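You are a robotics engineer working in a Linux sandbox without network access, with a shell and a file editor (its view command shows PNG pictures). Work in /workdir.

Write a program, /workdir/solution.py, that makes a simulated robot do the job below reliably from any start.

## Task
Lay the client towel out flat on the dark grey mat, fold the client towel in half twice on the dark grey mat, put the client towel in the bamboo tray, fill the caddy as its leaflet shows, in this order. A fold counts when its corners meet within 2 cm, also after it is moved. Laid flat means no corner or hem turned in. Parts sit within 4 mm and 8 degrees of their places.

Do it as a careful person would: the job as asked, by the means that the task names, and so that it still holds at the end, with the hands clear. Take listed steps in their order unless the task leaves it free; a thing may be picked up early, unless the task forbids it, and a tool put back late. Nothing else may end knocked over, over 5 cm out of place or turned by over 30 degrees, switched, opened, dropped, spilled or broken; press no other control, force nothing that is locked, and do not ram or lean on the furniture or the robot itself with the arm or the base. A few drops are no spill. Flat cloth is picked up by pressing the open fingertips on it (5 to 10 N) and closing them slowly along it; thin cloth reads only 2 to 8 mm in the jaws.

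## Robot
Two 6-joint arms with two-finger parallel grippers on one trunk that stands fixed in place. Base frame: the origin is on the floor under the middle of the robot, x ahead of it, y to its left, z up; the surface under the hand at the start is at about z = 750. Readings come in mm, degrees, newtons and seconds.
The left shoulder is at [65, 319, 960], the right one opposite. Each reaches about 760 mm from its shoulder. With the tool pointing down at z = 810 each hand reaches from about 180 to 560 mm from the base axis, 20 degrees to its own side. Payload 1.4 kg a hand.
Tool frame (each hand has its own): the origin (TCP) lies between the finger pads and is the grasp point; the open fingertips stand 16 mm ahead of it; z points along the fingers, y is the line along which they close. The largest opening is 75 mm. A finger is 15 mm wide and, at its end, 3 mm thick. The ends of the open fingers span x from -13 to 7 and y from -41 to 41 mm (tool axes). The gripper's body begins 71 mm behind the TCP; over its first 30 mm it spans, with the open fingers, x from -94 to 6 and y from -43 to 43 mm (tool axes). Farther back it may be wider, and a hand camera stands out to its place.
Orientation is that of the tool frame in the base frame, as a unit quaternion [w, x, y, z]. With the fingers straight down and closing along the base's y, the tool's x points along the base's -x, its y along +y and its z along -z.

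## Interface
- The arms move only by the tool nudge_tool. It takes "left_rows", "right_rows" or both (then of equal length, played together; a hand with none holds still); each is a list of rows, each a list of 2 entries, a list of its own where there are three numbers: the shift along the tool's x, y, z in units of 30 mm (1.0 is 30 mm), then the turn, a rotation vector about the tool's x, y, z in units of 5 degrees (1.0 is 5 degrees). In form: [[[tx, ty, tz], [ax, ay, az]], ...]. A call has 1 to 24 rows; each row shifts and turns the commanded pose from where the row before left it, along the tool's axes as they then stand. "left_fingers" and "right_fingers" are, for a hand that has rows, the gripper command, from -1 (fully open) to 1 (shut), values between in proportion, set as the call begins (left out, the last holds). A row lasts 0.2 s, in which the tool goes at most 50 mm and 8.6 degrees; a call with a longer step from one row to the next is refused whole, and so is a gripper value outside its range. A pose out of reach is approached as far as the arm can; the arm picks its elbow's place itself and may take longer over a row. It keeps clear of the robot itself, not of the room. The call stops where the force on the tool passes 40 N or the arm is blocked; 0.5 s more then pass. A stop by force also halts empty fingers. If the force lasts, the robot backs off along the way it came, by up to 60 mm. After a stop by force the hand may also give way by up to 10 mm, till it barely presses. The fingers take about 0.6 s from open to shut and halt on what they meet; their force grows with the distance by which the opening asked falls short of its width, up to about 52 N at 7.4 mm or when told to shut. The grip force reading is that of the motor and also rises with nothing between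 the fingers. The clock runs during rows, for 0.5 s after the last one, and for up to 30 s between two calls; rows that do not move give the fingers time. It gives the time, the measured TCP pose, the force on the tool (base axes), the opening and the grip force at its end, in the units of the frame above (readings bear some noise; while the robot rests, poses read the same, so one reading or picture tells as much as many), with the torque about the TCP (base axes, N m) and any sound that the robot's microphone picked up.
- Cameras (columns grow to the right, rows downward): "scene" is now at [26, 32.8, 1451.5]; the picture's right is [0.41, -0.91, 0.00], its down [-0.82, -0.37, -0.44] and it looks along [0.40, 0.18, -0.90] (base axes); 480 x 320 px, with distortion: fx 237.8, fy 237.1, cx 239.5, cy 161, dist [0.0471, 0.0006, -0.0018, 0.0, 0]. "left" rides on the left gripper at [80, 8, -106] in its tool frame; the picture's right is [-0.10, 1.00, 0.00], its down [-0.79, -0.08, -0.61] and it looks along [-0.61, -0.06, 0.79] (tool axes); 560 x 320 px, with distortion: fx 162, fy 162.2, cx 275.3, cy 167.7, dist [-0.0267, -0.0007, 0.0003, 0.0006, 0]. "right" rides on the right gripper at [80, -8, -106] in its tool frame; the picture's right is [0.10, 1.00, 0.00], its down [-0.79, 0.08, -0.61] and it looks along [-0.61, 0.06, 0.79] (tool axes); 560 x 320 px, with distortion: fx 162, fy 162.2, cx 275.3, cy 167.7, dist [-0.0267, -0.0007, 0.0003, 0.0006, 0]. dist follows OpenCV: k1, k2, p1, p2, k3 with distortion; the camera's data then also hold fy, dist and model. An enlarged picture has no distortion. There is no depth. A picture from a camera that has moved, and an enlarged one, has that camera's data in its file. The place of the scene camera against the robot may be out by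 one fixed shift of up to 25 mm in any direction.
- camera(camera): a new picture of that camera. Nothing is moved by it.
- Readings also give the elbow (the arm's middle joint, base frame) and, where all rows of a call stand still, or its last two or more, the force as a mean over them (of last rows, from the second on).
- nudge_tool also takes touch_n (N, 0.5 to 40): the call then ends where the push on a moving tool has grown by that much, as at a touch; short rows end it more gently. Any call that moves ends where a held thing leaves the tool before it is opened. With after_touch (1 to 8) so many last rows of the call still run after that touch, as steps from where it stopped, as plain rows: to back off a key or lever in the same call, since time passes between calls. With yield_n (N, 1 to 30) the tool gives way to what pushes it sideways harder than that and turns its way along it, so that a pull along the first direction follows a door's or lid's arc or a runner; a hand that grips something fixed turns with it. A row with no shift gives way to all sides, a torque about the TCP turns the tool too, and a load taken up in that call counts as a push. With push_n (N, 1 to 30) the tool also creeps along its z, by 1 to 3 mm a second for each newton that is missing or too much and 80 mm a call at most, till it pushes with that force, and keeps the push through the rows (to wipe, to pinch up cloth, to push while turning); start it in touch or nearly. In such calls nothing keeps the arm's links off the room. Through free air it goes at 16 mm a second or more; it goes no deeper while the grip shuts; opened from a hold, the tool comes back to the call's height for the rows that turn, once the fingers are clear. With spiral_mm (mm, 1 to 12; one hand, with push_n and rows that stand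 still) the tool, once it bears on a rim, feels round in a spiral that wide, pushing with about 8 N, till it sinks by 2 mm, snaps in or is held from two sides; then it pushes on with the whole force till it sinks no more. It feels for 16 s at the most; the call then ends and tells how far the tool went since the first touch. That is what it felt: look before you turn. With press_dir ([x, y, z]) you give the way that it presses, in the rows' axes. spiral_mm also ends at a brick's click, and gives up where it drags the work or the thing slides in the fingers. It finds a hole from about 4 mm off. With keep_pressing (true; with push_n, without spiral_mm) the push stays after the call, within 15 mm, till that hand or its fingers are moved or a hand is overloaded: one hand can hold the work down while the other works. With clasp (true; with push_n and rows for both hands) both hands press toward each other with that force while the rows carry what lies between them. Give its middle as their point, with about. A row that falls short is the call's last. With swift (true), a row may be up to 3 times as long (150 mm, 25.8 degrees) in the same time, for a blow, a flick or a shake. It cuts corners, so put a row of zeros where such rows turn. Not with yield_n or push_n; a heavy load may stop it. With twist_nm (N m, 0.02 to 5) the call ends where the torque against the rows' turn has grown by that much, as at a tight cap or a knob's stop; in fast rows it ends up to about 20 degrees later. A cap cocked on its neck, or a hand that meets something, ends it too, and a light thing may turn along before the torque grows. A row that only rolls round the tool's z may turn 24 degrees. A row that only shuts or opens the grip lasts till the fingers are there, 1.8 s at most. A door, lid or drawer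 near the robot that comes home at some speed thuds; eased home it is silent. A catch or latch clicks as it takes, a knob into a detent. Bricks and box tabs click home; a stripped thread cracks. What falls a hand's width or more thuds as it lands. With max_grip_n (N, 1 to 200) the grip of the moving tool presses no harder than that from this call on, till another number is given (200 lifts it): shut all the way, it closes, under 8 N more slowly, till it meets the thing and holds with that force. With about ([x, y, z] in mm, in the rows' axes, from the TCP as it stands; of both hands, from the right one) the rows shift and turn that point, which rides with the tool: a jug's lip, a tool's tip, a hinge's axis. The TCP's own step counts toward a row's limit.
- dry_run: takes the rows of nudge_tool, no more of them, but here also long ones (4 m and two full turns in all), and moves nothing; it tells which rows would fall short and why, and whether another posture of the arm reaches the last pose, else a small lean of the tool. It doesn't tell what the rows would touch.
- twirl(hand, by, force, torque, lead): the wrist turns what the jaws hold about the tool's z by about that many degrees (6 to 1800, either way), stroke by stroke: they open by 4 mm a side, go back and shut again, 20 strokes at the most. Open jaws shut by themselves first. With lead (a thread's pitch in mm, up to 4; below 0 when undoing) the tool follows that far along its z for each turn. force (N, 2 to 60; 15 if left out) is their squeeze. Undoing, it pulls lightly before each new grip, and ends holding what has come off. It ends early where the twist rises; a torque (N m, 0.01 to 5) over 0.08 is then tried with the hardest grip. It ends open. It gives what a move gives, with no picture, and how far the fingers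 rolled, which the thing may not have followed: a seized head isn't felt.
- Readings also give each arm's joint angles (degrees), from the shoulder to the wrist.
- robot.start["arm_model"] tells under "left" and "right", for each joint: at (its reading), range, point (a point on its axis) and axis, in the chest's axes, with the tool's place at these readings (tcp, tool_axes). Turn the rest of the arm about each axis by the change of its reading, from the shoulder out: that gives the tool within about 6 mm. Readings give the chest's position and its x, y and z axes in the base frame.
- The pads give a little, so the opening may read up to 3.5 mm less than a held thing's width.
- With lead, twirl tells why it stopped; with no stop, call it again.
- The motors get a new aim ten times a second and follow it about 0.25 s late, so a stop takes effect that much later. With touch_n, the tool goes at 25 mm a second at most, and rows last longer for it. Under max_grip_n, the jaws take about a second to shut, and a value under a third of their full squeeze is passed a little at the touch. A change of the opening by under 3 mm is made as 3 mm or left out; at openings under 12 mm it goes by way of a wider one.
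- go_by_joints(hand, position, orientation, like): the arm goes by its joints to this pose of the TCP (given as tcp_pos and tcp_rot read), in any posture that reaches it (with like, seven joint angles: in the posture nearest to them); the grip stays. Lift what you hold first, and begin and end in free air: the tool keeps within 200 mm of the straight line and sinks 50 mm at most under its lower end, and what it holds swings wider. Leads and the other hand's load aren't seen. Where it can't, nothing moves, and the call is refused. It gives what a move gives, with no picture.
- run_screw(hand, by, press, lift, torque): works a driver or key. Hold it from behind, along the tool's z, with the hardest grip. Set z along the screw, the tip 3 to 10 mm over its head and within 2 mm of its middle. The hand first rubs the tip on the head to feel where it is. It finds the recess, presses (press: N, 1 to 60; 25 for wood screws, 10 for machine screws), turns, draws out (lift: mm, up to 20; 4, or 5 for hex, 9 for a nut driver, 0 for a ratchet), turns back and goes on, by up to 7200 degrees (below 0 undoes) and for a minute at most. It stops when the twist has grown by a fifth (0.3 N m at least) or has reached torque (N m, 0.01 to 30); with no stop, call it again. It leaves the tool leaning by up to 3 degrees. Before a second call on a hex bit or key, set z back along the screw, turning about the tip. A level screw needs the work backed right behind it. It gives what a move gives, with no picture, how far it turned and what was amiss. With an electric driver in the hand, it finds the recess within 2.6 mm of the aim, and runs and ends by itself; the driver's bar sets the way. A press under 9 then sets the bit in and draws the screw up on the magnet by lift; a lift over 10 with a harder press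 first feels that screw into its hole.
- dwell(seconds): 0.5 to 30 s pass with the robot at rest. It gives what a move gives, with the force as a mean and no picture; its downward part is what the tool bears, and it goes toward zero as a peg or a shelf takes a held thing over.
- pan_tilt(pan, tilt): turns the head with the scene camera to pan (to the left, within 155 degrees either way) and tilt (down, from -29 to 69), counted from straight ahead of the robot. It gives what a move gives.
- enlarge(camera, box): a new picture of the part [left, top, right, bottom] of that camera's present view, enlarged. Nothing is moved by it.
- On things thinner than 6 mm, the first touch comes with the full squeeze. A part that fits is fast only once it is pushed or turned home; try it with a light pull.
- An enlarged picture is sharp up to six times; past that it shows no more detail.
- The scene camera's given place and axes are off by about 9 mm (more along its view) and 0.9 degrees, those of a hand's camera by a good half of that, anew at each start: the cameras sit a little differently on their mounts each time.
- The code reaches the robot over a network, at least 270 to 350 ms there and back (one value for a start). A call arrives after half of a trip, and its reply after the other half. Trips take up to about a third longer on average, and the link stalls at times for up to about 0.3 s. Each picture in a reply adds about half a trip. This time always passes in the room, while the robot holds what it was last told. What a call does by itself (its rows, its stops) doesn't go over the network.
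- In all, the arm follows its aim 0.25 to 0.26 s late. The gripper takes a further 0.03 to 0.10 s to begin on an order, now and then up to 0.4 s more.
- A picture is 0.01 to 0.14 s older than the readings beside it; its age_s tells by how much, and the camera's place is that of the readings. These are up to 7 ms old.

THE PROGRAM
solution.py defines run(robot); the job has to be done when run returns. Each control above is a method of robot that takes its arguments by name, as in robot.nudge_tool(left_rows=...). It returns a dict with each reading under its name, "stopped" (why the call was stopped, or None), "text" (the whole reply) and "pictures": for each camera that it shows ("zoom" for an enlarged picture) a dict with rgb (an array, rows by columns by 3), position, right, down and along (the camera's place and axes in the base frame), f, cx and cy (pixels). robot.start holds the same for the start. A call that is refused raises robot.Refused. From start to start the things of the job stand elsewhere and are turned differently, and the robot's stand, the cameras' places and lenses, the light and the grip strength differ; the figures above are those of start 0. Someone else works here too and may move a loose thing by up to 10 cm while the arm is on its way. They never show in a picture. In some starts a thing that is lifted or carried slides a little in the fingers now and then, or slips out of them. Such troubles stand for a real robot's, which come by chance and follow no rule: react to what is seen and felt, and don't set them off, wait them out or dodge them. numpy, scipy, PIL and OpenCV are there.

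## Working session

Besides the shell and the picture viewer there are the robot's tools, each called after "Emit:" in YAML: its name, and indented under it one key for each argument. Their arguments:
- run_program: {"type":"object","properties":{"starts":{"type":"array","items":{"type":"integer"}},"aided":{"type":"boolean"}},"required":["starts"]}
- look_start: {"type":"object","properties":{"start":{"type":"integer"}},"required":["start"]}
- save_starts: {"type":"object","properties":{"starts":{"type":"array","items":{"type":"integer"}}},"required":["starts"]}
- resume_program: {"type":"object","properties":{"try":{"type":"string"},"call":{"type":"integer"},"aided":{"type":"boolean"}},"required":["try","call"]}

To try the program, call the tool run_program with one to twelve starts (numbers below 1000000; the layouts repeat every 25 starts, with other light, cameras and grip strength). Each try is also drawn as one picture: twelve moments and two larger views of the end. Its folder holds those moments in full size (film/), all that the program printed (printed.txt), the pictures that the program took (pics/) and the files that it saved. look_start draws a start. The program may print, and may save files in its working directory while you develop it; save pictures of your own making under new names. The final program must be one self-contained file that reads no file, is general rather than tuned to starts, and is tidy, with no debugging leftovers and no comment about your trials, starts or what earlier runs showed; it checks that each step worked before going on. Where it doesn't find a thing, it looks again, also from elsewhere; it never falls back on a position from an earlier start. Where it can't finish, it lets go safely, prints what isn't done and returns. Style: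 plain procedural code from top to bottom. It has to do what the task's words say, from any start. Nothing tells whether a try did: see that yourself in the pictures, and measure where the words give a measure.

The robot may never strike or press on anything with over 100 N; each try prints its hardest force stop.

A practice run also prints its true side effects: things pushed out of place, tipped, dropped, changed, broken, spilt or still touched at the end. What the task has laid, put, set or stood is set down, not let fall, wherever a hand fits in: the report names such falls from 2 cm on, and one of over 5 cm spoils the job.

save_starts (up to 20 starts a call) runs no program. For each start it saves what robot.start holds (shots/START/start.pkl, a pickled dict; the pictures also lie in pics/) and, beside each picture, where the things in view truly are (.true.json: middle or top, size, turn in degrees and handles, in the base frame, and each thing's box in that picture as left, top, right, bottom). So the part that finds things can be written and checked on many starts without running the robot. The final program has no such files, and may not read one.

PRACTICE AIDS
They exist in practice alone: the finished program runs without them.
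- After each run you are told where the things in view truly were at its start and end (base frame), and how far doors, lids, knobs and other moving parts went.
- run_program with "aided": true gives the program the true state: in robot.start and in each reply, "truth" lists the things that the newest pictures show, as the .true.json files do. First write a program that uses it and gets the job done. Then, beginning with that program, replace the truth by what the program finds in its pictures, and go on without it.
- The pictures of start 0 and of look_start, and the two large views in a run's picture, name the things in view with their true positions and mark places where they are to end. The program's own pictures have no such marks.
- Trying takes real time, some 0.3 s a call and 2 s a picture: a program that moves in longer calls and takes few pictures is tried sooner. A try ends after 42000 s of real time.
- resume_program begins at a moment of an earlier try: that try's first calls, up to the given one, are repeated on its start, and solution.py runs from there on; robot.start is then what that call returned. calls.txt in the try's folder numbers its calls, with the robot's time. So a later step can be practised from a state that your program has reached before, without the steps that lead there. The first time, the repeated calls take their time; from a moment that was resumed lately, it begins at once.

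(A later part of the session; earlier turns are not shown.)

View /workdir/my/a.png

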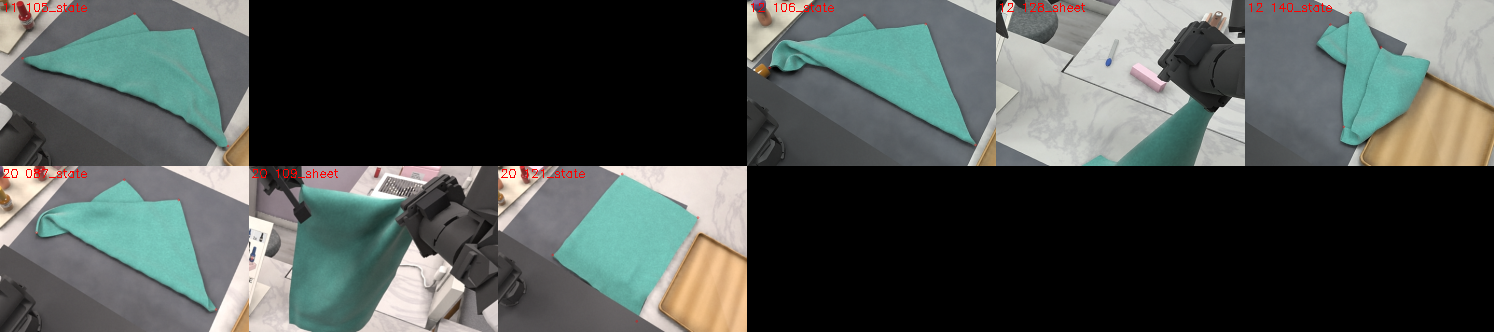

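```bash
cd /workdir && ls && ls src dev && wc -l src/* dev/* && cat src/p1_core.py
```

```text
__pycache__
dev
my
pics
runs
shots
solution.py
src
start0
dev:
build.sh
cad0.py
cal1.py
cal2.py
cal3.py
cal4.py
cal5.py
cal6.py
cal7.py
e1.py
e2.py
e3.py
e4.py
e5.py
grid.py
hooks.py
lay.py
lg.sh
lib0.py
m.sh
mont.py
montage.py
off.py
r.py
sv.py
t1.py
t2.py
t3.py
t4.py
t5.py
t6.py
x1.py
x2.py
x3.py
x4.py

src:
p1_core.py
p2_vision.py
p3_motion.py
p4_grip.py
p5_towel.py
p9_main.py
  194 src/p1_core.py
  311 src/p2_vision.py
  217 src/p3_motion.py
   27 src/p4_grip.py
  117 src/p5_towel.py
   22 src/p9_main.py
    3 dev/build.sh
   79 dev/cad0.py
   28 dev/cal1.py
   34 dev/cal2.py
   22 dev/cal3.py
   22 dev/cal4.py
    8 dev/cal5.py
   30 dev/cal6.py
   25 dev/cal7.py
   29 dev/e1.py
   16 dev/e2.py
   20 dev/e3.py
   26 dev/e4.py
   28 dev/e5.py
   13 dev/grid.py
   47 dev/hooks.py
    9 dev/lay.py
    3 dev/lg.sh
  106 dev/lib0.py
    4 dev/m.sh
   12 dev/mont.py
    7 dev/montage.py
   54 dev/off.py
    5 dev/r.py
    6 dev/sv.py
   24 dev/t1.py
   22 dev/t2.py
   15 dev/t3.py
   25 dev/t4.py
    8 dev/t5.py
    6 dev/t6.py
   65 dev/x1.py
   60 dev/x2.py
   37 dev/x3.py
   70 dev/x4.py
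 1856 total
"""Spread and fold the client towel, lay it in the tray, then fill the manicure caddy.

Lengths are in mm, angles in degrees, poses are 4 x 4 matrices. The "world" frame is the base frame as fixed by
the mat in the scene camera. The arms' readings differ from it; that difference is learnt from the hand cameras.
"""
from itertools import combinations

import cv2
import numpy as np
from scipy.ndimage import gaussian_filter1d, maximum_filter1d, minimum_filter1d
from scipy.optimize import least_squares
from scipy.spatial.transform import Rotation

TABLE_Z = 750.0
BOARD_Z = 758.0
TRAY_Z = 763.5  # where its rounded rim shows as an edge
CADDY_Z = 782.0
MAT_SIZE = (390, 470)
TRAY_SIZE = (270, 220)
CADDY_SIZE = (184, 98)
HOLE_RADIUS = 15.4
HOLES = np.array([[-69, 24], [-23, 24], [23, 24], [69, 24], [-50, -24], [0, -24], [50, -24]], float)

SIDE = {"left": 1, "right": -1}
JOINT_RANGE = np.array([[-148, 173], [-88, 118], [2, 175], [-88, 88], [2, 178], [-118, 118]], float)
UPPER_ARM, FOREARM, WRIST_LINK = 264.0, 252.3, 74.1
FINGER = ((16, -8, 3), (-15, -30, 9), (-42, -52, 18), (-71, -94, 30))  # along the tool: z, rear edge x, thickness
UP = np.array([0.0, 0.0, 1.0])

S = {}  # all that is known about the robot and the room


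class Failed(Exception):
    """A step could not be done."""


# ---------------------------------------------------------------- geometry

def unit(v):
    v = np.asarray(v, float)
    return v / (np.linalg.norm(v, axis=-1, keepdims=True) + 1e-12)


def length(v):
    return np.linalg.norm(v, axis=-1)


def heading(v):
    return np.degrees(np.arctan2(v[1], v[0]))


def direction(angle):
    return np.array([np.cos(np.radians(angle)), np.sin(np.radians(angle))])


def wrap(angle):
    return (angle + 180) % 360 - 180


def at_height(xy, z):
    xy = np.asarray(xy, float)[..., :2]
    return np.concatenate([xy, np.full(xy.shape[:-1] + (1,), float(z))], -1)


def turn(vector):
    return cv2.Rodrigues(np.radians(np.asarray(vector, float)))[0]


def turn_vector(R):
    return Rotation.from_matrix(R).as_rotvec(degrees=True)


def pose(position, R=None):
    T = np.eye(4)
    T[:3, 3] = position
    if R is not None:
        T[:3, :3] = R
    return T


def flat_pose(place, z):
    return pose([place[0], place[1], z], turn([0, 0, place[2]]))


def tool_pose(position, yaw, pitch=0.0, roll=0.0):
    """Fingers down and the camera facing along yaw; pitch swings the fingertips forward."""
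    return pose(position, turn([0, 0, yaw]) @ np.diag([-1.0, 1, -1]) @ turn([0, -pitch, 0]) @ turn([roll, 0, 0]))


def apply(T, points):
    return np.asarray(points, float) @ T[:3, :3].T + T[:3, 3]


def shifted(T, by):
    return pose(T[:3, 3] + by, T[:3, :3])


def offset(T, change):
    """T shifted by change[:3] and turned about its own origin by change[3:], both in the base's axes."""
    return pose(T[:3, 3] + change[:3], turn(change[3:6]) @ T[:3, :3])


def difference(A, B):
    """The change that takes A to B."""
    return np.r_[B[:3, 3] - A[:3, 3], turn_vector(B[:3, :3] @ A[:3, :3].T)]


# ---------------------------------------------------------------- the arms and the errors of their readings

def solve_arm(hand, T):
    """Joint angles for a tool pose, the room left to their limits (negative: out of reach) and the links' frames."""
    side, R = SIDE[hand], T[:3, :3]
    foot = np.array([60.0, 300 * side, 960])
    wrist = T[:3, 3] - R @ [44.3, 0, 166.3]
    out = unit((wrist - foot) * [1, 1, 0])
    across = np.array([-out[1], out[0], 0])
    link = unit(R[:, 2] - across * (R[:, 2] @ across))
    link_angle = np.arctan2(link @ out, link[2]) % (2 * np.pi)
    level = out * link[2] - UP * (link @ out)
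    shoulder, knuckle = foot + 20 * out, wrist - WRIST_LINK * link
    span = length(knuckle - shoulder)
    bend = np.arccos(np.clip((span ** 2 - UPPER_ARM ** 2 - FOREARM ** 2) / (2 * UPPER_ARM * FOREARM), -1, 1))
    lean = (np.arctan2((knuckle - shoulder) @ out, (knuckle - shoulder)[2])
            - np.arctan2(FOREARM * np.sin(bend), UPPER_ARM + FOREARM * np.cos(bend)))
    swing = np.arccos(np.clip(-side * R[:, 2] @ across, -1, 1))
    spin = side * np.arctan2(level @ R[:, 1], level @ R[:, 0])
    joints = np.degrees([-side * np.arctan2(out[1], out[0]), lean, bend, link_angle - lean - bend, swing, spin])
    joints += [0, 0, 13.76, -13.76, 0, 0]
    room = min((joints - JOINT_RANGE[:, 0]).min(), (JOINT_RANGE[:, 1] - joints).min(), UPPER_ARM + FOREARM - span)
    elbow = shoulder + UPPER_ARM * (out * np.sin(lean) + UP * np.cos(lean))
    frames = [(foot, np.array([[1.0, 0, 0], [0, 0, -1], [0, 1, 0]]))]
    for origin, angle in ((shoulder, 0), (elbow, lean), (knuckle, lean + bend)):
        frames.append((origin, np.c_[out, across, UP] @ turn([0, np.degrees(angle), 0])))
    frames += [(wrist, np.c_[link, level, across]), (wrist, R[:, [1, 2, 0]])]
    return joints, room, frames


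def error_terms(hand, T):
    """How a typical flaw of each link would displace the tool at the read pose T (each joint turns about y)."""
    joints, _, frames = solve_arm(hand, T)
    blocks = []
    for (origin, R), shift, tilt, zero in zip(frames, (20, 3, 3, 3, 2, 2), (1, .5, .5, .5, .5, .8), (2, 1.5, 1.5, 3, 2, 2)):
        axes = R * [tilt, zero, tilt]
        lever = np.radians(np.cross(axes.T, T[:3, 3] - origin).T)
        blocks.append(np.block([[R * shift, lever], [np.zeros((3, 3)), axes]]))
    return joints, np.hstack(blocks)


def error_covariance(a, b):
    nearness = np.exp(-0.5 * np.sum(((a[0] - b[0]) / [30, 30, 40, 40, 40, 90]) ** 2))
    play = np.array([.6, .6, .4, .12, .12, .15]) * (a is b)
    return a[1] @ b[1].T + np.diag(nearness * np.array([2, 2, 2, .25, .25, .25]) ** 2 + play ** 2)


def learn_error(hand, T, weights, values):
    """Add a sighting: at the read pose T, weights @ error = values, with noise of unit size."""
    seen = S["sightings"][hand]
    seen.append((error_terms(hand, T), weights, values))
    K = np.block([[wa @ error_covariance(a, b) @ wb.T for b, wb, _ in seen] for a, wa, _ in seen])
    S["error_fit"][hand] = np.linalg.inv(K + np.eye(len(K))), np.concatenate([v for _, _, v in seen])


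def expected_error(hand, T):
    """Mean and covariance of the change from the read pose T to the pose in the world."""
    here, seen = error_terms(hand, T), S["sightings"][hand]
    if not seen:
        return np.zeros(6), error_covariance(here, here)
    inverse, values = S["error_fit"][hand]
    k = np.hstack([error_covariance(here, there) @ weights.T for there, weights, _ in seen])
    gain = k @ inverse
    return gain @ values, error_covariance(here, here) - gain @ k.T


def to_world(hand, T):
    return offset(T, expected_error(hand, T)[0])


def to_reading(hand, T):
    guess = offset(T, -expected_error(hand, T)[0])
    return offset(T, -expected_error(hand, guess)[0])


def read_pose(hand):
    w, x, y, z = S["reply"][hand + "_tcp_rot"]
    return pose(S["reply"][hand + "_tcp_pos"], Rotation.from_quat([x, y, z, w]).as_matrix())


def hand_pose(hand):
    return to_world(hand, read_pose(hand))


def opening(hand):
    return S["reply"][hand + "_width"]
```

```bash
cd /workdir && cat src/p2_vision.py
```

```text
# ---------------------------------------------------------------- pictures

def given_pose(picture):
    U, _, V = np.linalg.svd(np.c_[picture["right"], picture["down"], picture["along"]])
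    return pose(picture["position"], U @ V)


def prepare(camera, picture):
    """Add the camera's pose in the world and the colours relative to the table top to a picture."""
    view = dict(picture, camera=camera)
    if camera == "scene":
        view["pose"] = S["scene_fix"] @ given_pose(picture)
    else:
        view["reading"] = given_pose(picture) @ np.linalg.inv(S["given_mount"][camera])
        view["pose"] = to_world(camera, view["reading"]) @ S["mount"][camera]
    view["image"] = cv2.GaussianBlur(picture["rgb"].astype(np.float32), (0, 0), 0.8)
    if camera not in S["white"]:
        x, y = np.meshgrid(np.arange(250, 750, 8), np.arange(-350, 350, 8))
        colours = sample(view["image"], project(view, at_height(np.c_[x.ravel(), y.ravel()], TABLE_Z)))
        colours = colours[colours.min(1) > 0.7 * colours.max(1)]
        level = colours.sum(1) / np.percentile(colours.sum(1), 93)
        S["white"][camera] = np.median(colours[level > 0.75], 0)
        if S["white"][camera].max() > 240:  # overexposed: go by the mat
            S["white"][camera] = np.median(colours[(level > 0.35) & (level < 0.75)], 0) / [.505, .53, .568]
    view["image"] /= S["white"][camera]
    view["bare"] = view["image"].copy()
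    if camera != "scene":
        view["image"][gripper_mask(view)] = np.nan
    return view


def gripper_mask(view):
    """The pixels of a hand's picture that its own gripper covers."""
    half = opening(view["camera"]) / 2
    parts = [[[x, y, z] for x, z in ((10, -69), (10, -110), (-94, -69), (-94, -170)) for y in (-46, 46)]]
    for sign in (1, -1):
        parts += [[[x, sign * (half + y), z] for z, back, thick in FINGER[k:k + 2] for x in (7.5, back) for y in (-1.5, thick + 1.5)]
                  for k in range(len(FINGER) - 1)]
    mask = np.zeros(view["rgb"].shape[:2], np.uint8)
    for part in parts:
        cv2.fillConvexPoly(mask, cv2.convexHull(project(view, part, S["mount"][view["camera"]]).astype(np.int32)), 1)
    return cv2.dilate(mask, np.ones((3, 3), np.uint8)) > 0


def project(view, points, camera_pose=None):
    T = view["pose"] if camera_pose is None else camera_pose
    local = (np.asarray(points, float) - T[:3, 3]) @ T[:3, :3]
    flat = local[..., :2] / np.maximum(local[..., 2:], 1.0)
    if view.get("dist") is not None:
        k1, k2, p1, p2 = view["dist"][:4]
        x, y = np.clip(flat[..., 0], -3, 3), np.clip(flat[..., 1], -3, 3)
        r2 = np.minimum(x * x + y * y, 7.0)
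        skew = np.stack([2 * p1 * x * y + p2 * (r2 + 2 * x * x), p1 * (r2 + 2 * y * y) + 2 * p2 * x * y], -1)
        flat = flat * (1 + k1 * r2 + k2 * r2 * r2)[..., None] + skew
    return flat * [view["f"], view.get("fy", view["f"])] + [view["cx"], view["cy"]]


def rays(view, pixels):
    """Directions through pixels, in the camera's own axes."""
    K = np.array([[view["f"], 0, view["cx"]], [0, view.get("fy", view["f"]), view["cy"]], [0, 0, 1]])
    dist = np.zeros(5) if view.get("dist") is None else np.asarray(view["dist"], float)
    flat = cv2.undistortPoints(np.asarray(pixels, float).reshape(-1, 1, 2), K, dist)
    return at_height(flat.reshape(np.shape(pixels)), 1)


def on_plane(view, pixels, z):
    eye, ways = view["pose"][:3, 3], rays(view, pixels) @ view["pose"][:3, :3].T
    return eye + ways * (z - eye[2]) / ways[..., 2:]


def sample(image, pixels):
    """The image's values at the pixels; NaN outside of it."""
    grid = np.clip(pixels, -9999, 9999).astype(np.float32).reshape(len(pixels), -1, 2)
    values = cv2.remap(np.asarray(image, np.float32), grid, None, cv2.INTER_LINEAR, borderValue=(np.nan,) * 4)
    return values.reshape(np.shape(pixels)[:-1] + np.shape(image)[2:])


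def hue_saturation_value(colours):
    flat = np.nan_to_num(np.asarray(colours, np.float32)).reshape(-1, 1, 3)
    return np.moveaxis(cv2.cvtColor(flat, cv2.COLOR_RGB2HSV).reshape(np.shape(colours)), -1, 0)


def has_colour(colours, name):
    hue, spread, saturations, values = COLOURS[name]
    h, s, v = hue_saturation_value(colours)
    return (abs(wrap(h - hue)) <= spread) & (s >= saturations[0]) & (s <= saturations[1]) & (v > values[0]) & (v < values[1])


def shows(view, colours, name):
    """Like has_colour, but allows for the caddy's top being burnt out in a bright picture."""
    burnt = (name == "caddy") & (np.nan_to_num(colours[..., 0]) * S["white"][view["camera"]][0] > 247)
    return has_colour(colours, name) | burnt


COLOURS = {  # hue, its spread, range of saturation, range of brightness
    "mat": (0, 180, (0, .3), (.22, .72)),
    "table": (0, 180, (0, .13), (.68, 9)),
    "caddy": (335, 28, (.1, .42), (.85, 9)),
    "tray": (33, 16, (.3, .9), (.25, 9)),
    "towel": (168, 22, (.22, 1), (.1, 9)),
}


def biggest_patch(mask):
    count, labels, stats, _ = cv2.connectedComponentsWithStats(mask.astype(np.uint8))
    return labels == 1 + np.argmax(stats[1:, cv2.CC_STAT_AREA]) if count > 1 else labels > 0


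def rectangle_rim(size, spacing, inset):
    """Points along the sides of a rectangle, with their outward normals."""
    points, normals = [], []
    for axis in (0, 1):
        for sign in (1, -1):
            for t in np.arange(inset - size[1 - axis] / 2, size[1 - axis] / 2 - inset + 1e-6, spacing):
                normals.append(sign * np.eye(3)[axis])
                points.append(normals[-1] * size[axis] / 2 + t * np.eye(3)[1 - axis])
    return np.array(points), np.array(normals)


def rim_of(name):
    """The edges of a flat thing in its own frame, with outward normals, and the height at which they lie."""
    if name == "mat":
        return rectangle_rim(MAT_SIZE, 7, 10) + (TABLE_Z,)
    if name == "tray":
        return rectangle_rim(TRAY_SIZE, 7, 15) + (TRAY_Z,)
    points, normals = rectangle_rim(CADDY_SIZE, 6, 5)
    ring = at_height(direction(np.arange(0, 360, 15)).T, 0)
    holes = at_height(HOLES, 0)[:, None] + HOLE_RADIUS * ring
    return np.vstack([points, *holes]), np.vstack([normals] + [-ring] * len(HOLES)), CADDY_Z


RIMS = {name: rim_of(name) for name in ("mat", "tray", "caddy")}


def search_flat(view, name, yaws, cell, band):
    """Search the table for a flat thing by its outline. Gives (x, y, yaw) and the share of the outline that fits."""
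    points, normals, z = RIMS[name]
    xs, ys = np.arange(150, 680, cell), np.arange(-400, 900, cell)
    ground = at_height(np.stack(np.meshgrid(xs, ys, indexing="ij"), -1), z)
    mask = shows(view, sample(view["image"], project(view, ground)), name).astype(np.float32)
    mask = cv2.GaussianBlur(mask, (0, 0), 0.5 * band / cell)
    half = int((length(points).max() + band) / cell) + 2
    best = (None, -1.0)
    for yaw in yaws:
        kernel = np.zeros((2 * half + 1, 2 * half + 1), np.float32)
        for sign in (1, -1):
            cells = np.round((points - sign * band * normals) @ turn([0, 0, yaw]).T / cell).astype(int) + half
            np.add.at(kernel, (cells[:, 0], cells[:, 1]), sign / len(points))
        score = cv2.filter2D(mask, -1, kernel, borderType=cv2.BORDER_REPLICATE)
        i, j = np.unravel_index(np.argmax(score), score.shape)
        if score[i, j] > best[1]:
            best = np.array([xs[i], ys[j], yaw], float), score[i, j]
    return best


def find_edges(view, camera_pose, name, place, reach):
    """Look across a thing's expected edges for the real ones: indices of rim points, their pixels and normals."""
    points, normals, z = RIMS[name]
    T = flat_pose(place, z)
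    pixels, ahead, outside = (project(view, apply(T, p), camera_pose)
                              for p in (points, points + np.cross(UP, normals), points + normals))
    across = unit((ahead - pixels)[:, ::-1] * [1, -1])
    across *= np.sign(np.sum(across * (outside - pixels), 1))[:, None]
    steps = np.arange(-reach - 3, reach + 3.1, 0.5)
    colours = sample(view["image"], pixels[:, None] + across[:, None] * steps[:, None])
    inner, outer = colours[:, :-12], colours[:, 12:]
    fits = shows(view, inner, name) & np.isfinite(outer[..., 0])
    if name == "mat":
        fits &= has_colour(outer, "table")
        if view["camera"] != "scene":  # the side next to the board is too easily mixed up with the board's edge
            fits &= (normals @ T[:3, :3].T @ unit(at_height(S["caddy"] - place, 0)) < 0.7)[:, None]
    if name == "tray":  # its near sides show their walls
        fits &= (np.sum(normals * (apply(np.linalg.inv(T), camera_pose[:3, 3]) - points), 1) < 0)[:, None]
        fits &= ~has_colour(outer, "tray")
    slope = np.nan_to_num(length(colours[:, 7:-5] - colours[:, 5:-7]))
    rows, peak = np.arange(len(points)), np.clip(np.argmax(slope * fits, 1), 2, slope.shape[1] - 3)
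    before, top, after = slope[rows, peak - 2], slope[rows, peak], slope[rows, peak + 2]
    found = np.flatnonzero(fits[rows, peak] & (top > 0.05) & (top >= before) & (top >= after))
    along = steps[6:-6][peak] + 0.5 * (before - after) / np.minimum(before - 2 * top + after, -1e-6)
    return found, (pixels + across * along[:, None])[found], across[found]


def fit_edges(views, setting, covariance, reaches, start=None):
    """Find the change that lays flat things' edges on those in pictures taken from one place.

    setting(change) gives the camera's pose and the things' places. Returns the change, the linear equations
    that the pictures set for it (weights, values) and the number of edge points that fit, for each thing."""
    spread = np.linalg.cholesky(covariance)
    state = np.zeros(len(spread)) if start is None else np.linalg.solve(spread, start)

    def misfits(state, edges):
        camera_pose, places = setting(spread @ state)
        return [np.sum((project(view, apply(flat_pose(places[name], RIMS[name][2]), RIMS[name][0][found]), camera_pose)
                        - pixels) * across, 1) for view, name, (found, pixels, across) in edges]

    for reach in reaches:
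        camera_pose, places = setting(spread @ state)
        edges = [(view, name, find_edges(view, camera_pose, name, places[name], reach)) for view in views for name in places]
        for tolerance in np.array([.6, .4, .25, .15]) * reach:
            errors = np.concatenate(misfits(state, edges))
            slopes = np.array([np.concatenate(misfits(state + step, edges)) - errors
                               for step in np.eye(len(state)) * 1e-3]).T * 1e3
            trust = 1 / (1 + (errors / tolerance) ** 2) / max(1.5, 0.5 * reach)
            weights, values = slopes * trust[:, None], (slopes @ state - errors) * trust
            state = np.linalg.solve(weights.T @ weights + np.eye(len(state)), weights.T @ values)
    counts = dict.fromkeys(places, 0)
    for (_, name, _), errors in zip(edges, misfits(state, edges)):
        counts[name] += int(np.sum(abs(errors) < 0.8))
    Q, R = np.linalg.qr(weights)
    return spread @ state, (R @ np.linalg.inv(spread), Q.T @ values), counts


def match_regions(view, mean, covariance):
    """Roughly find the arm's error: the table's regions must fall on pixels of their own colour."""
    hand, spread = view["camera"], np.linalg.cholesky(covariance)
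    masks = {name: shows(view, view["image"], name) for name in S["regions"]}
    known = np.any(list(masks.values()), 0)
    gaps = {name: cv2.distanceTransform((known & ~mask).astype(np.uint8), cv2.DIST_L2, 5) for name, mask in masks.items()}

    def misfit(state):
        camera_pose = offset(view["reading"], mean + spread @ state) @ S["mount"][hand]
        return np.concatenate([state] + [np.nan_to_num(sample(gaps[name], project(view, points, camera_pose)))
                                         for name, points in S["regions"].items()])

    state = np.zeros(6)
    for tolerance in np.geomspace(25, 2, 30):
        errors = misfit(state)
        slopes = np.array([np.clip(misfit(state + step) - misfit(state - step), -4, 4) for step in np.eye(6) * 0.05]).T * 10
        trust = 1 / (1 + (errors / tolerance) ** 2)
        state -= np.linalg.lstsq(slopes * trust[:, None], errors * trust, rcond=None)[0]
    return spread @ state


def locate_hand(views, names=("mat", "tray", "caddy")):
    """Fix the pose of a hand's pictures by the flat things in them, and learn the arm's error from that."""
    hand, reading = views[0]["camera"], views[0]["reading"]
    mean, covariance = expected_error(hand, reading)
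    rough = match_regions(views[0], mean, covariance) if np.trace(covariance[:3, :3]) > 50 else np.zeros(6)

    def setting(change):
        return offset(reading, mean + change) @ S["mount"][hand], {name: S[name] for name in names}

    change, (weights, values), counts = fit_edges(views, setting, 4 * covariance, (7, 5, 4, 3), rough)
    note("locate", hand, mean, rough, change, counts, int(change @ np.linalg.solve(covariance, change)))  # dev
    if sum(counts.values()) < 30 or change @ np.linalg.solve(covariance, change) > 60:
        note("   rejected")  # dev
        return False
    learn_error(hand, reading, weights, values + weights @ mean)
    for view in views:
        view["pose"] = setting(change)[0]
    return True


def fit_scene_camera(views):
    """Correct the scene camera's pose by the known shapes of the mat, the caddy and the tray."""
    def setting(change):
        return offset(views[0]["pose"], change), {"mat": S["mat"], "caddy": S["caddy"] + change[6:9], "tray": S["tray"] + change[9:]}

    doubts = np.diag([20, 20, 20, 1, 1, 1.5, 10, 10, 3, 10, 10, 3])
    change, _, counts = fit_edges(views, setting, doubts ** 2, (12, 9, 6, 4, 3, 3))
    note("scene", change, counts)  # dev
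    if counts["mat"] < 50 or counts["caddy"] < 100 or counts["tray"] < 25:
        return False
    camera_pose, places = setting(change)
    S.update(places, scene_fix=camera_pose @ np.linalg.inv(given_pose(views[0])))
    for view in views:
        view["pose"] = camera_pose
    return True


def map_regions(view):
    """Keep points of the mat, the bare table, the tray and the caddy, as the scene camera sees them."""
    S["regions"] = {}
    for name, around, size, z, spacing in (("mat", "mat", MAT_SIZE, TABLE_Z, 16), ("tray", "tray", TRAY_SIZE, TRAY_Z, 12),
                                           ("table", "mat", np.add(MAT_SIZE, 56), TABLE_Z, 8),
                                           ("caddy", "caddy", CADDY_SIZE, CADDY_Z, 6)):
        x, y = np.meshgrid(*(np.linspace(3 - side / 2, side / 2 - 3, int(side / spacing)) for side in size))
        points = apply(flat_pose(S[around], z), at_height(np.c_[x.ravel(), y.ravel()], 0))
        S["regions"][name] = points[shows(view, sample(view["image"], project(view, points)), name)]


def fit_camera_mount(view, width):
    """Find where a hand's camera really sits from the two fingertips in its picture."""
    hand = view["camera"]
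    mount = S["given_mount"][hand]
    tips = np.array([[5.0, sign * (width / 2 + 1.6), 15.0] for sign in (-1, 1)])
    expected = project(view, tips, mount)
    sideways = unit(expected[1] - expected[0])
    grey = cv2.GaussianBlur(view["bare"].max(2), (0, 0), 1.0)
    found = []
    for tip, pixel in zip(tips, expected):
        seeds = project(view, [tip + [-3, y + 5 * np.sign(tip[1]), -35] for y in range(-15, 16, 3)], mount)
        seeds = np.clip(seeds, 8, np.array(grey.shape[::-1]) - 9).astype(int)
        shade, u, v = min((grey[v - 8:v + 9, u - 8:u + 9].mean(), u, v) for u, v in seeds)
        dark = (grey < 0.5 * shade + 0.24).astype(np.uint8)
        _, labels = cv2.connectedComponents(cv2.morphologyEx(dark, cv2.MORPH_OPEN, np.ones((3, 3), np.uint8)))
        finger = np.argwhere((labels == labels[v, u]) & (labels > 0))[:, ::-1]
        finger = finger[length(finger - pixel) < 0.2 * view["f"]]
        if len(finger) < 50:
            return None
        depth = finger @ [-sideways[1], sideways[0]]
        found.append(finger[depth < depth.min() + 0.014 * view["f"]].mean(0))

    def misfit(change):
        return np.r_[(project(view, tips, offset(mount, change)) - found).ravel(), change / [8, 8, 8, .4, .4, .4]]

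    fit = least_squares(misfit, np.zeros(6))
    note("mount", hand, width, fit.x, round(fit.cost, 1))  # dev
    return offset(mount, fit.x) if fit.cost < 12 else None
```

```bash
cd /workdir && cat src/p3_motion.py src/p4_grip.py
```

```text
# ---------------------------------------------------------------- moving the arms

def act(control, **arguments):
    reply = getattr(S["robot"], control)(**arguments)
    if "left_tcp_pos" in reply:
        S["reply"] = reply
    record(control, arguments, reply)  # dev
    return reply


def outward(hand, position):
    """The heading from an arm's foot to a position."""
    return heading(np.asarray(position)[:2] - [60, 300 * SIDE[hand]])


def leaning_pose(point, yaw, lean=(0, 0), ahead=0.0):
    """The tool turned to yaw, its fingertips swung towards the vector lean; point lies ahead of the TCP."""
    R = turn([lean[1], -lean[0], 0]) @ tool_pose(UP, yaw)[:3, :3]
    return pose(point - ahead * R[:, 2], R)


def yaw_and_lean(hand, T):
    """The reverse of leaning_pose, with the yaw counted as the wrist has to turn."""
    lean = unit(T[:2, 2]) * np.degrees(np.arccos(np.clip(-T[2, 2], -1, 1)))
    out = outward(hand, T[:3, 3])
    return np.r_[out + wrap(heading(-turn([-lean[1], lean[0], 0]) @ T[:3, 0]) - out), lean]


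def blend(hand, A, B, share):
    angles = (1 - share) * yaw_and_lean(hand, A) + share * yaw_and_lean(hand, B)
    return leaning_pose((1 - share) * A[:3, 3] + share * B[:3, 3], angles[0], angles[1:])


def in_reach(hand, T, margin=3.0):
    return solve_arm(hand, to_reading(hand, T))[1] > margin


def lean_until(hand, T, good):
    """T, leaning outward about the fingertips as far as it takes to become good."""
    yaw, *lean = yaw_and_lean(hand, T)
    tip = apply(T, [0, 0, 16])
    out = outward(hand, tip)
    for extra in range(85):
        T = leaning_pose(tip, np.clip(yaw, out - 125 + extra, out + 125 - extra), lean + extra * direction(out), 16)
        if good(T):
            return T
    raise Failed("the %s arm cannot reach that far" % hand)


def eased(hand, T):
    error = expected_error(hand, T)[0]
    return lean_until(hand, T, lambda P: solve_arm(hand, offset(P, -error))[1] > 3)


def plan_rows(paths, step):
    """The commanded poses, row by row, that take the hands through their poses in the world together."""
    aims = {hand: [S["aim"][hand]] for hand in paths}
    for goals in zip(*paths.values()):
        legs = {hand: (aims[hand][-1], offset(to_reading(hand, T), S["trim"][hand])) for hand, T in zip(paths, goals)}
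        count = int(max(max(length(B[:3, 3] - A[:3, 3]) / step, length(yaw_and_lean(hand, B) - yaw_and_lean(hand, A)) / 5.5)
                        for hand, (A, B) in legs.items())) + 1
        for hand, (A, B) in legs.items():
            aims[hand] += [lean_until(hand, blend(hand, A, B, (k + 1) / count), lambda T: solve_arm(hand, T)[1] > -0.5)
                           for k in range(count)]
    return aims


def move(paths, step=30, hold=0, width=None, **options):
    """Take one or both hands through poses in the world. Returns whether the move ended at a touch."""
    paths = {hand: path if isinstance(path, list) else [path] for hand, path in paths.items()}
    aims = {hand: poses + poses[-1:] * hold for hand, poses in plan_rows(paths, step).items()}
    S["goal"].update({hand: path[-1] for hand, path in paths.items()})
    for first in range(0, min(map(len, aims.values())) - 1, 24):
        arguments = dict(options)
        for hand in aims:
            part = aims[hand][first:first + 25]
            steps = [np.linalg.inv(A) @ B for A, B in zip(part, part[1:])]
            arguments[hand + "_rows"] = [[(D[:3, 3] / 30).tolist(), (turn_vector(D[:3, :3]) / 5).tolist()] for D in steps]
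            if width is not None:
                arguments[hand + "_fingers"] = float(1 - width / 37.5)
        reply = act("nudge_tool", **arguments)
        for hand in aims:
            part = aims[hand][first:first + 25]
            S["aim"][hand] = part[-1]
            if reply["stopped"] or "push_n" in options or "out of reach" in reply["text"]:
                follow_stop(hand, part)
        if reply["stopped"]:
            if "touch_n" not in options:
                raise Failed("a move was stopped: " + reply["stopped"])
            return True
    return False


def follow_stop(hand, aims):
    """Work out where the commanded pose has ended up when a call did not simply play its rows."""
    here = read_pose(hand)
    near = min((blend(hand, A, B, share) for A, B in zip(aims, aims[1:]) for share in (0, .25, .5, .75, 1)),
               key=lambda T: length(difference(T, here)))
    S["aim"][hand] = shifted(near, UP * (here[2, 3] - near[2, 3]))
    S["goal"][hand] = to_world(hand, offset(S["aim"][hand], -S["trim"][hand]))
    S["adrift"][hand] = True


def shift(hands, by, **options):
    return move({hand: shifted(S["goal"][hand], by) for hand in hands}, **options)


def settle(hands, tolerance=1.5, tries=3):
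    """Trim the commands until the soft joints have really brought the hands to their goals."""
    for _ in range(tries):
        misses = {hand: difference(hand_pose(hand), S["goal"][hand]) for hand in hands}
        off = [hand for hand in hands if length(misses[hand][:3]) > tolerance or length(misses[hand][3:]) > 1.5 * tolerance]
        if not off:
            return
        for hand in off:
            S["trim"][hand] = np.clip(S["trim"][hand] + 0.9 * misses[hand], -TRIM_LIMIT, TRIM_LIMIT)
        shift(off, 0, hold=1)


def travel(hand, T, width=None):
    """Bring a hand to a pose over everything that stands on the table: up, across and down."""
    start = S["goal"][hand]
    S["trim"][hand] = np.zeros(6)
    if start[2, 3] < TRAVEL_Z - 1:
        move({hand: raised(hand, start)})
    if S["adrift"][hand]:
        x, y, z, w = Rotation.from_matrix(S["aim"][hand][:3, :3]).as_quat()
        act("go_by_joints", hand=hand, position=S["aim"][hand][:3, 3].tolist(), orientation=[w, x, y, z],
            like=S["reply"][hand + "_joint angles"])
        S["adrift"][hand] = False
    start, above = S["goal"][hand], raised(hand, T)
    foot, path = np.array([60, 300 * SIDE[hand]]), []
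    for share in np.linspace(0, 1, 2 + int(abs(outward(hand, above[:3, 3]) - outward(hand, start[:3, 3])) / 25))[1:]:
        angle, radius = ((1 - share) * a + share * b for a, b in ([outward(hand, P[:3, 3]) for P in (start, above)],
                                                                  [length(P[:2, 3] - foot) for P in (start, above)]))
        path.append(blend(hand, start, above, share))
        path[-1][:2, 3] = foot + radius * direction(angle)
    move({hand: [eased(hand, P) for P in path + [T]]}, step=42, width=width)


def raised(hand, T):
    return eased(hand, shifted(T, UP * max(0, TRAVEL_Z - T[2, 3])))


def park(hands=("right", "left")):
    """Take the hands out of the scene camera's view of the table."""
    for hand in hands:
        if length(difference(S["goal"][hand], PARKED[hand])) > 5:
            travel(hand, PARKED[hand])


TRAVEL_Z = 900.0
TRIM_LIMIT = np.array([15, 15, 15, 3, 3, 3])
PARKED = {"left": tool_pose([60, 620, 980], 90), "right": tool_pose([290, -330, 980], 0)}


# ---------------------------------------------------------------- looking

def look(camera):
    view = prepare(camera, act("camera", camera=camera)["pictures"][camera])
    keep(view)  # dev
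    return view


def zoom(view, points, least=0):
    """An enlarged picture of the part of a view that holds the points."""
    size = np.array(view["rgb"].shape[1::-1])
    pixels = np.clip(project(view, np.reshape(points, (-1, 3))), 0, size)
    half = size / 2 * np.clip(max((np.ptp(pixels, axis=0) / size).max(), least / size[0]), 1 / 6, 1)
    middle = np.clip((pixels.min(0) + pixels.max(0)) / 2, half, size - half)
    reply = act("enlarge", camera=view["camera"], box=[int(v) for v in np.r_[middle - half, middle + half]])
    close = prepare(view["camera"], reply["pictures"]["zoom"])
    keep(close)  # dev
    return close


def box_around(name, margin):
    points, _, z = RIMS[name]
    return apply(flat_pose(S[name], z), at_height(SQUARE * (points[:, :2].max(0) + margin), 0))


SQUARE = np.array([[-1.0, -1], [1, -1], [1, 1], [-1, 1]])


def survey_table():
    """Find the mat, the tray and the caddy with the scene camera, and correct that camera by them."""
    park()
    for pan, tilt in ((32, 56), (24, 52), (40, 58), (30, 62)):
        act("pan_tilt", pan=pan, tilt=tilt)
        view, scores = look("scene"), []
        for name, yaws, cell, band in (("mat", range(-10, 11), 3, 8), ("tray", range(-90, 90, 3), 3, 6),
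                                       ("caddy", range(-180, 180, 4), 2.5, 5)):
            S[name], score = search_flat(view, name, yaws, cell, band)
            scores.append(score)
        note("survey", S["mat"], S["tray"], S["caddy"], np.array(scores) * 100)  # dev
        if min(scores) > 0.2 and fit_scene_camera([zoom(view, box_around(name, 25)) for name in RIMS]):
            map_regions(prepare("scene", view))
            return
    raise Failed("the mat, the tray and the caddy were not all found")


def calibrate_hand(hand, stations):
    """Take pictures from several poses over the mat to learn the camera's seat and the arm's errors."""
    views, mounts = [], []
    for x, y, z, yaw, pitch in stations:
        travel(hand, tool_pose([x, y, z], yaw, pitch), width=75)
        shift([hand], 0, hold=1)
        views.append(look(hand))
        mounts.append(fit_camera_mount(zoom(views[-1], hand_pose(hand)[:3, 3], least=170), opening(hand)))
    changes = [difference(S["given_mount"][hand], mount) for mount in mounts if mount is not None]
    if changes:
        S["mount"][hand] = offset(S["given_mount"][hand], np.median(changes, 0))
        for view in views:
            locate_hand([prepare(hand, view)])
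    if len(S["sightings"][hand]) < 2:
        raise Failed("the %s hand could not be located" % hand)

# ---------------------------------------------------------------- room for the gripper

def gripper_points(width):
    """Points all over the fingers, the gripper's body, its camera and the wrist, in the tool's frame."""
    levels, backs, thicknesses = np.array(FINGER, float)[::-1].T
    points = [[x, sign * (width / 2 + y), z] for z in range(16, -72, -8) for sign in (1, -1)
              for x in np.linspace(7, np.interp(z, levels, backs), 3 + (16 - z) // 12) for y in (0, np.interp(z, levels, thicknesses))]
    points += [[x, y, z] for x in range(-94, 7, 20) for y in range(-45, 46, 18) for z in (-71, -100, -130)]
    points += [[x, y, z] for x, z in ((50, -120), (77, -108), (90, -101), (103, -116)) for y in (-19, 0, 19)]
    points += [[*(80 * direction(angle) - [44, 0]), z] for angle in range(0, 360, 20) for z in (-155, -225)]
    return np.array(points)


def obstacles(but=()):
    """Boxes (pose, half sizes) round all that a hand must not touch, apart from the table."""
    boxes = {"stand": (pose([0, 0, 800]), [168, 420, 93]),
             "caddy": (flat_pose(S["caddy"], CADDY_Z - 16), [CADDY_SIZE[0] / 2, CADDY_SIZE[1] / 2, 16])}
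    for k, side in enumerate([[1, 0], [-1, 0], [0, 1], [0, -1]]):
        middle = np.r_[np.multiply(side, TRAY_SIZE) / 2 - 3 * np.array(side), 0]
        boxes["rim", k] = flat_pose(S["tray"], TABLE_Z + 10) @ pose(middle), np.r_[np.where(side, 3, np.divide(TRAY_SIZE, 2)), 10]
    return [box for name, box in boxes.items() if name not in but]


def clearance(points, boxes):
    gaps = [abs((points - T[:3, 3]) @ T[:3, :3]) - half for T, half in boxes]
    return min((length(np.maximum(gap, 0)) + np.minimum(gap.max(-1), 0)).min() for gap in gaps)
```

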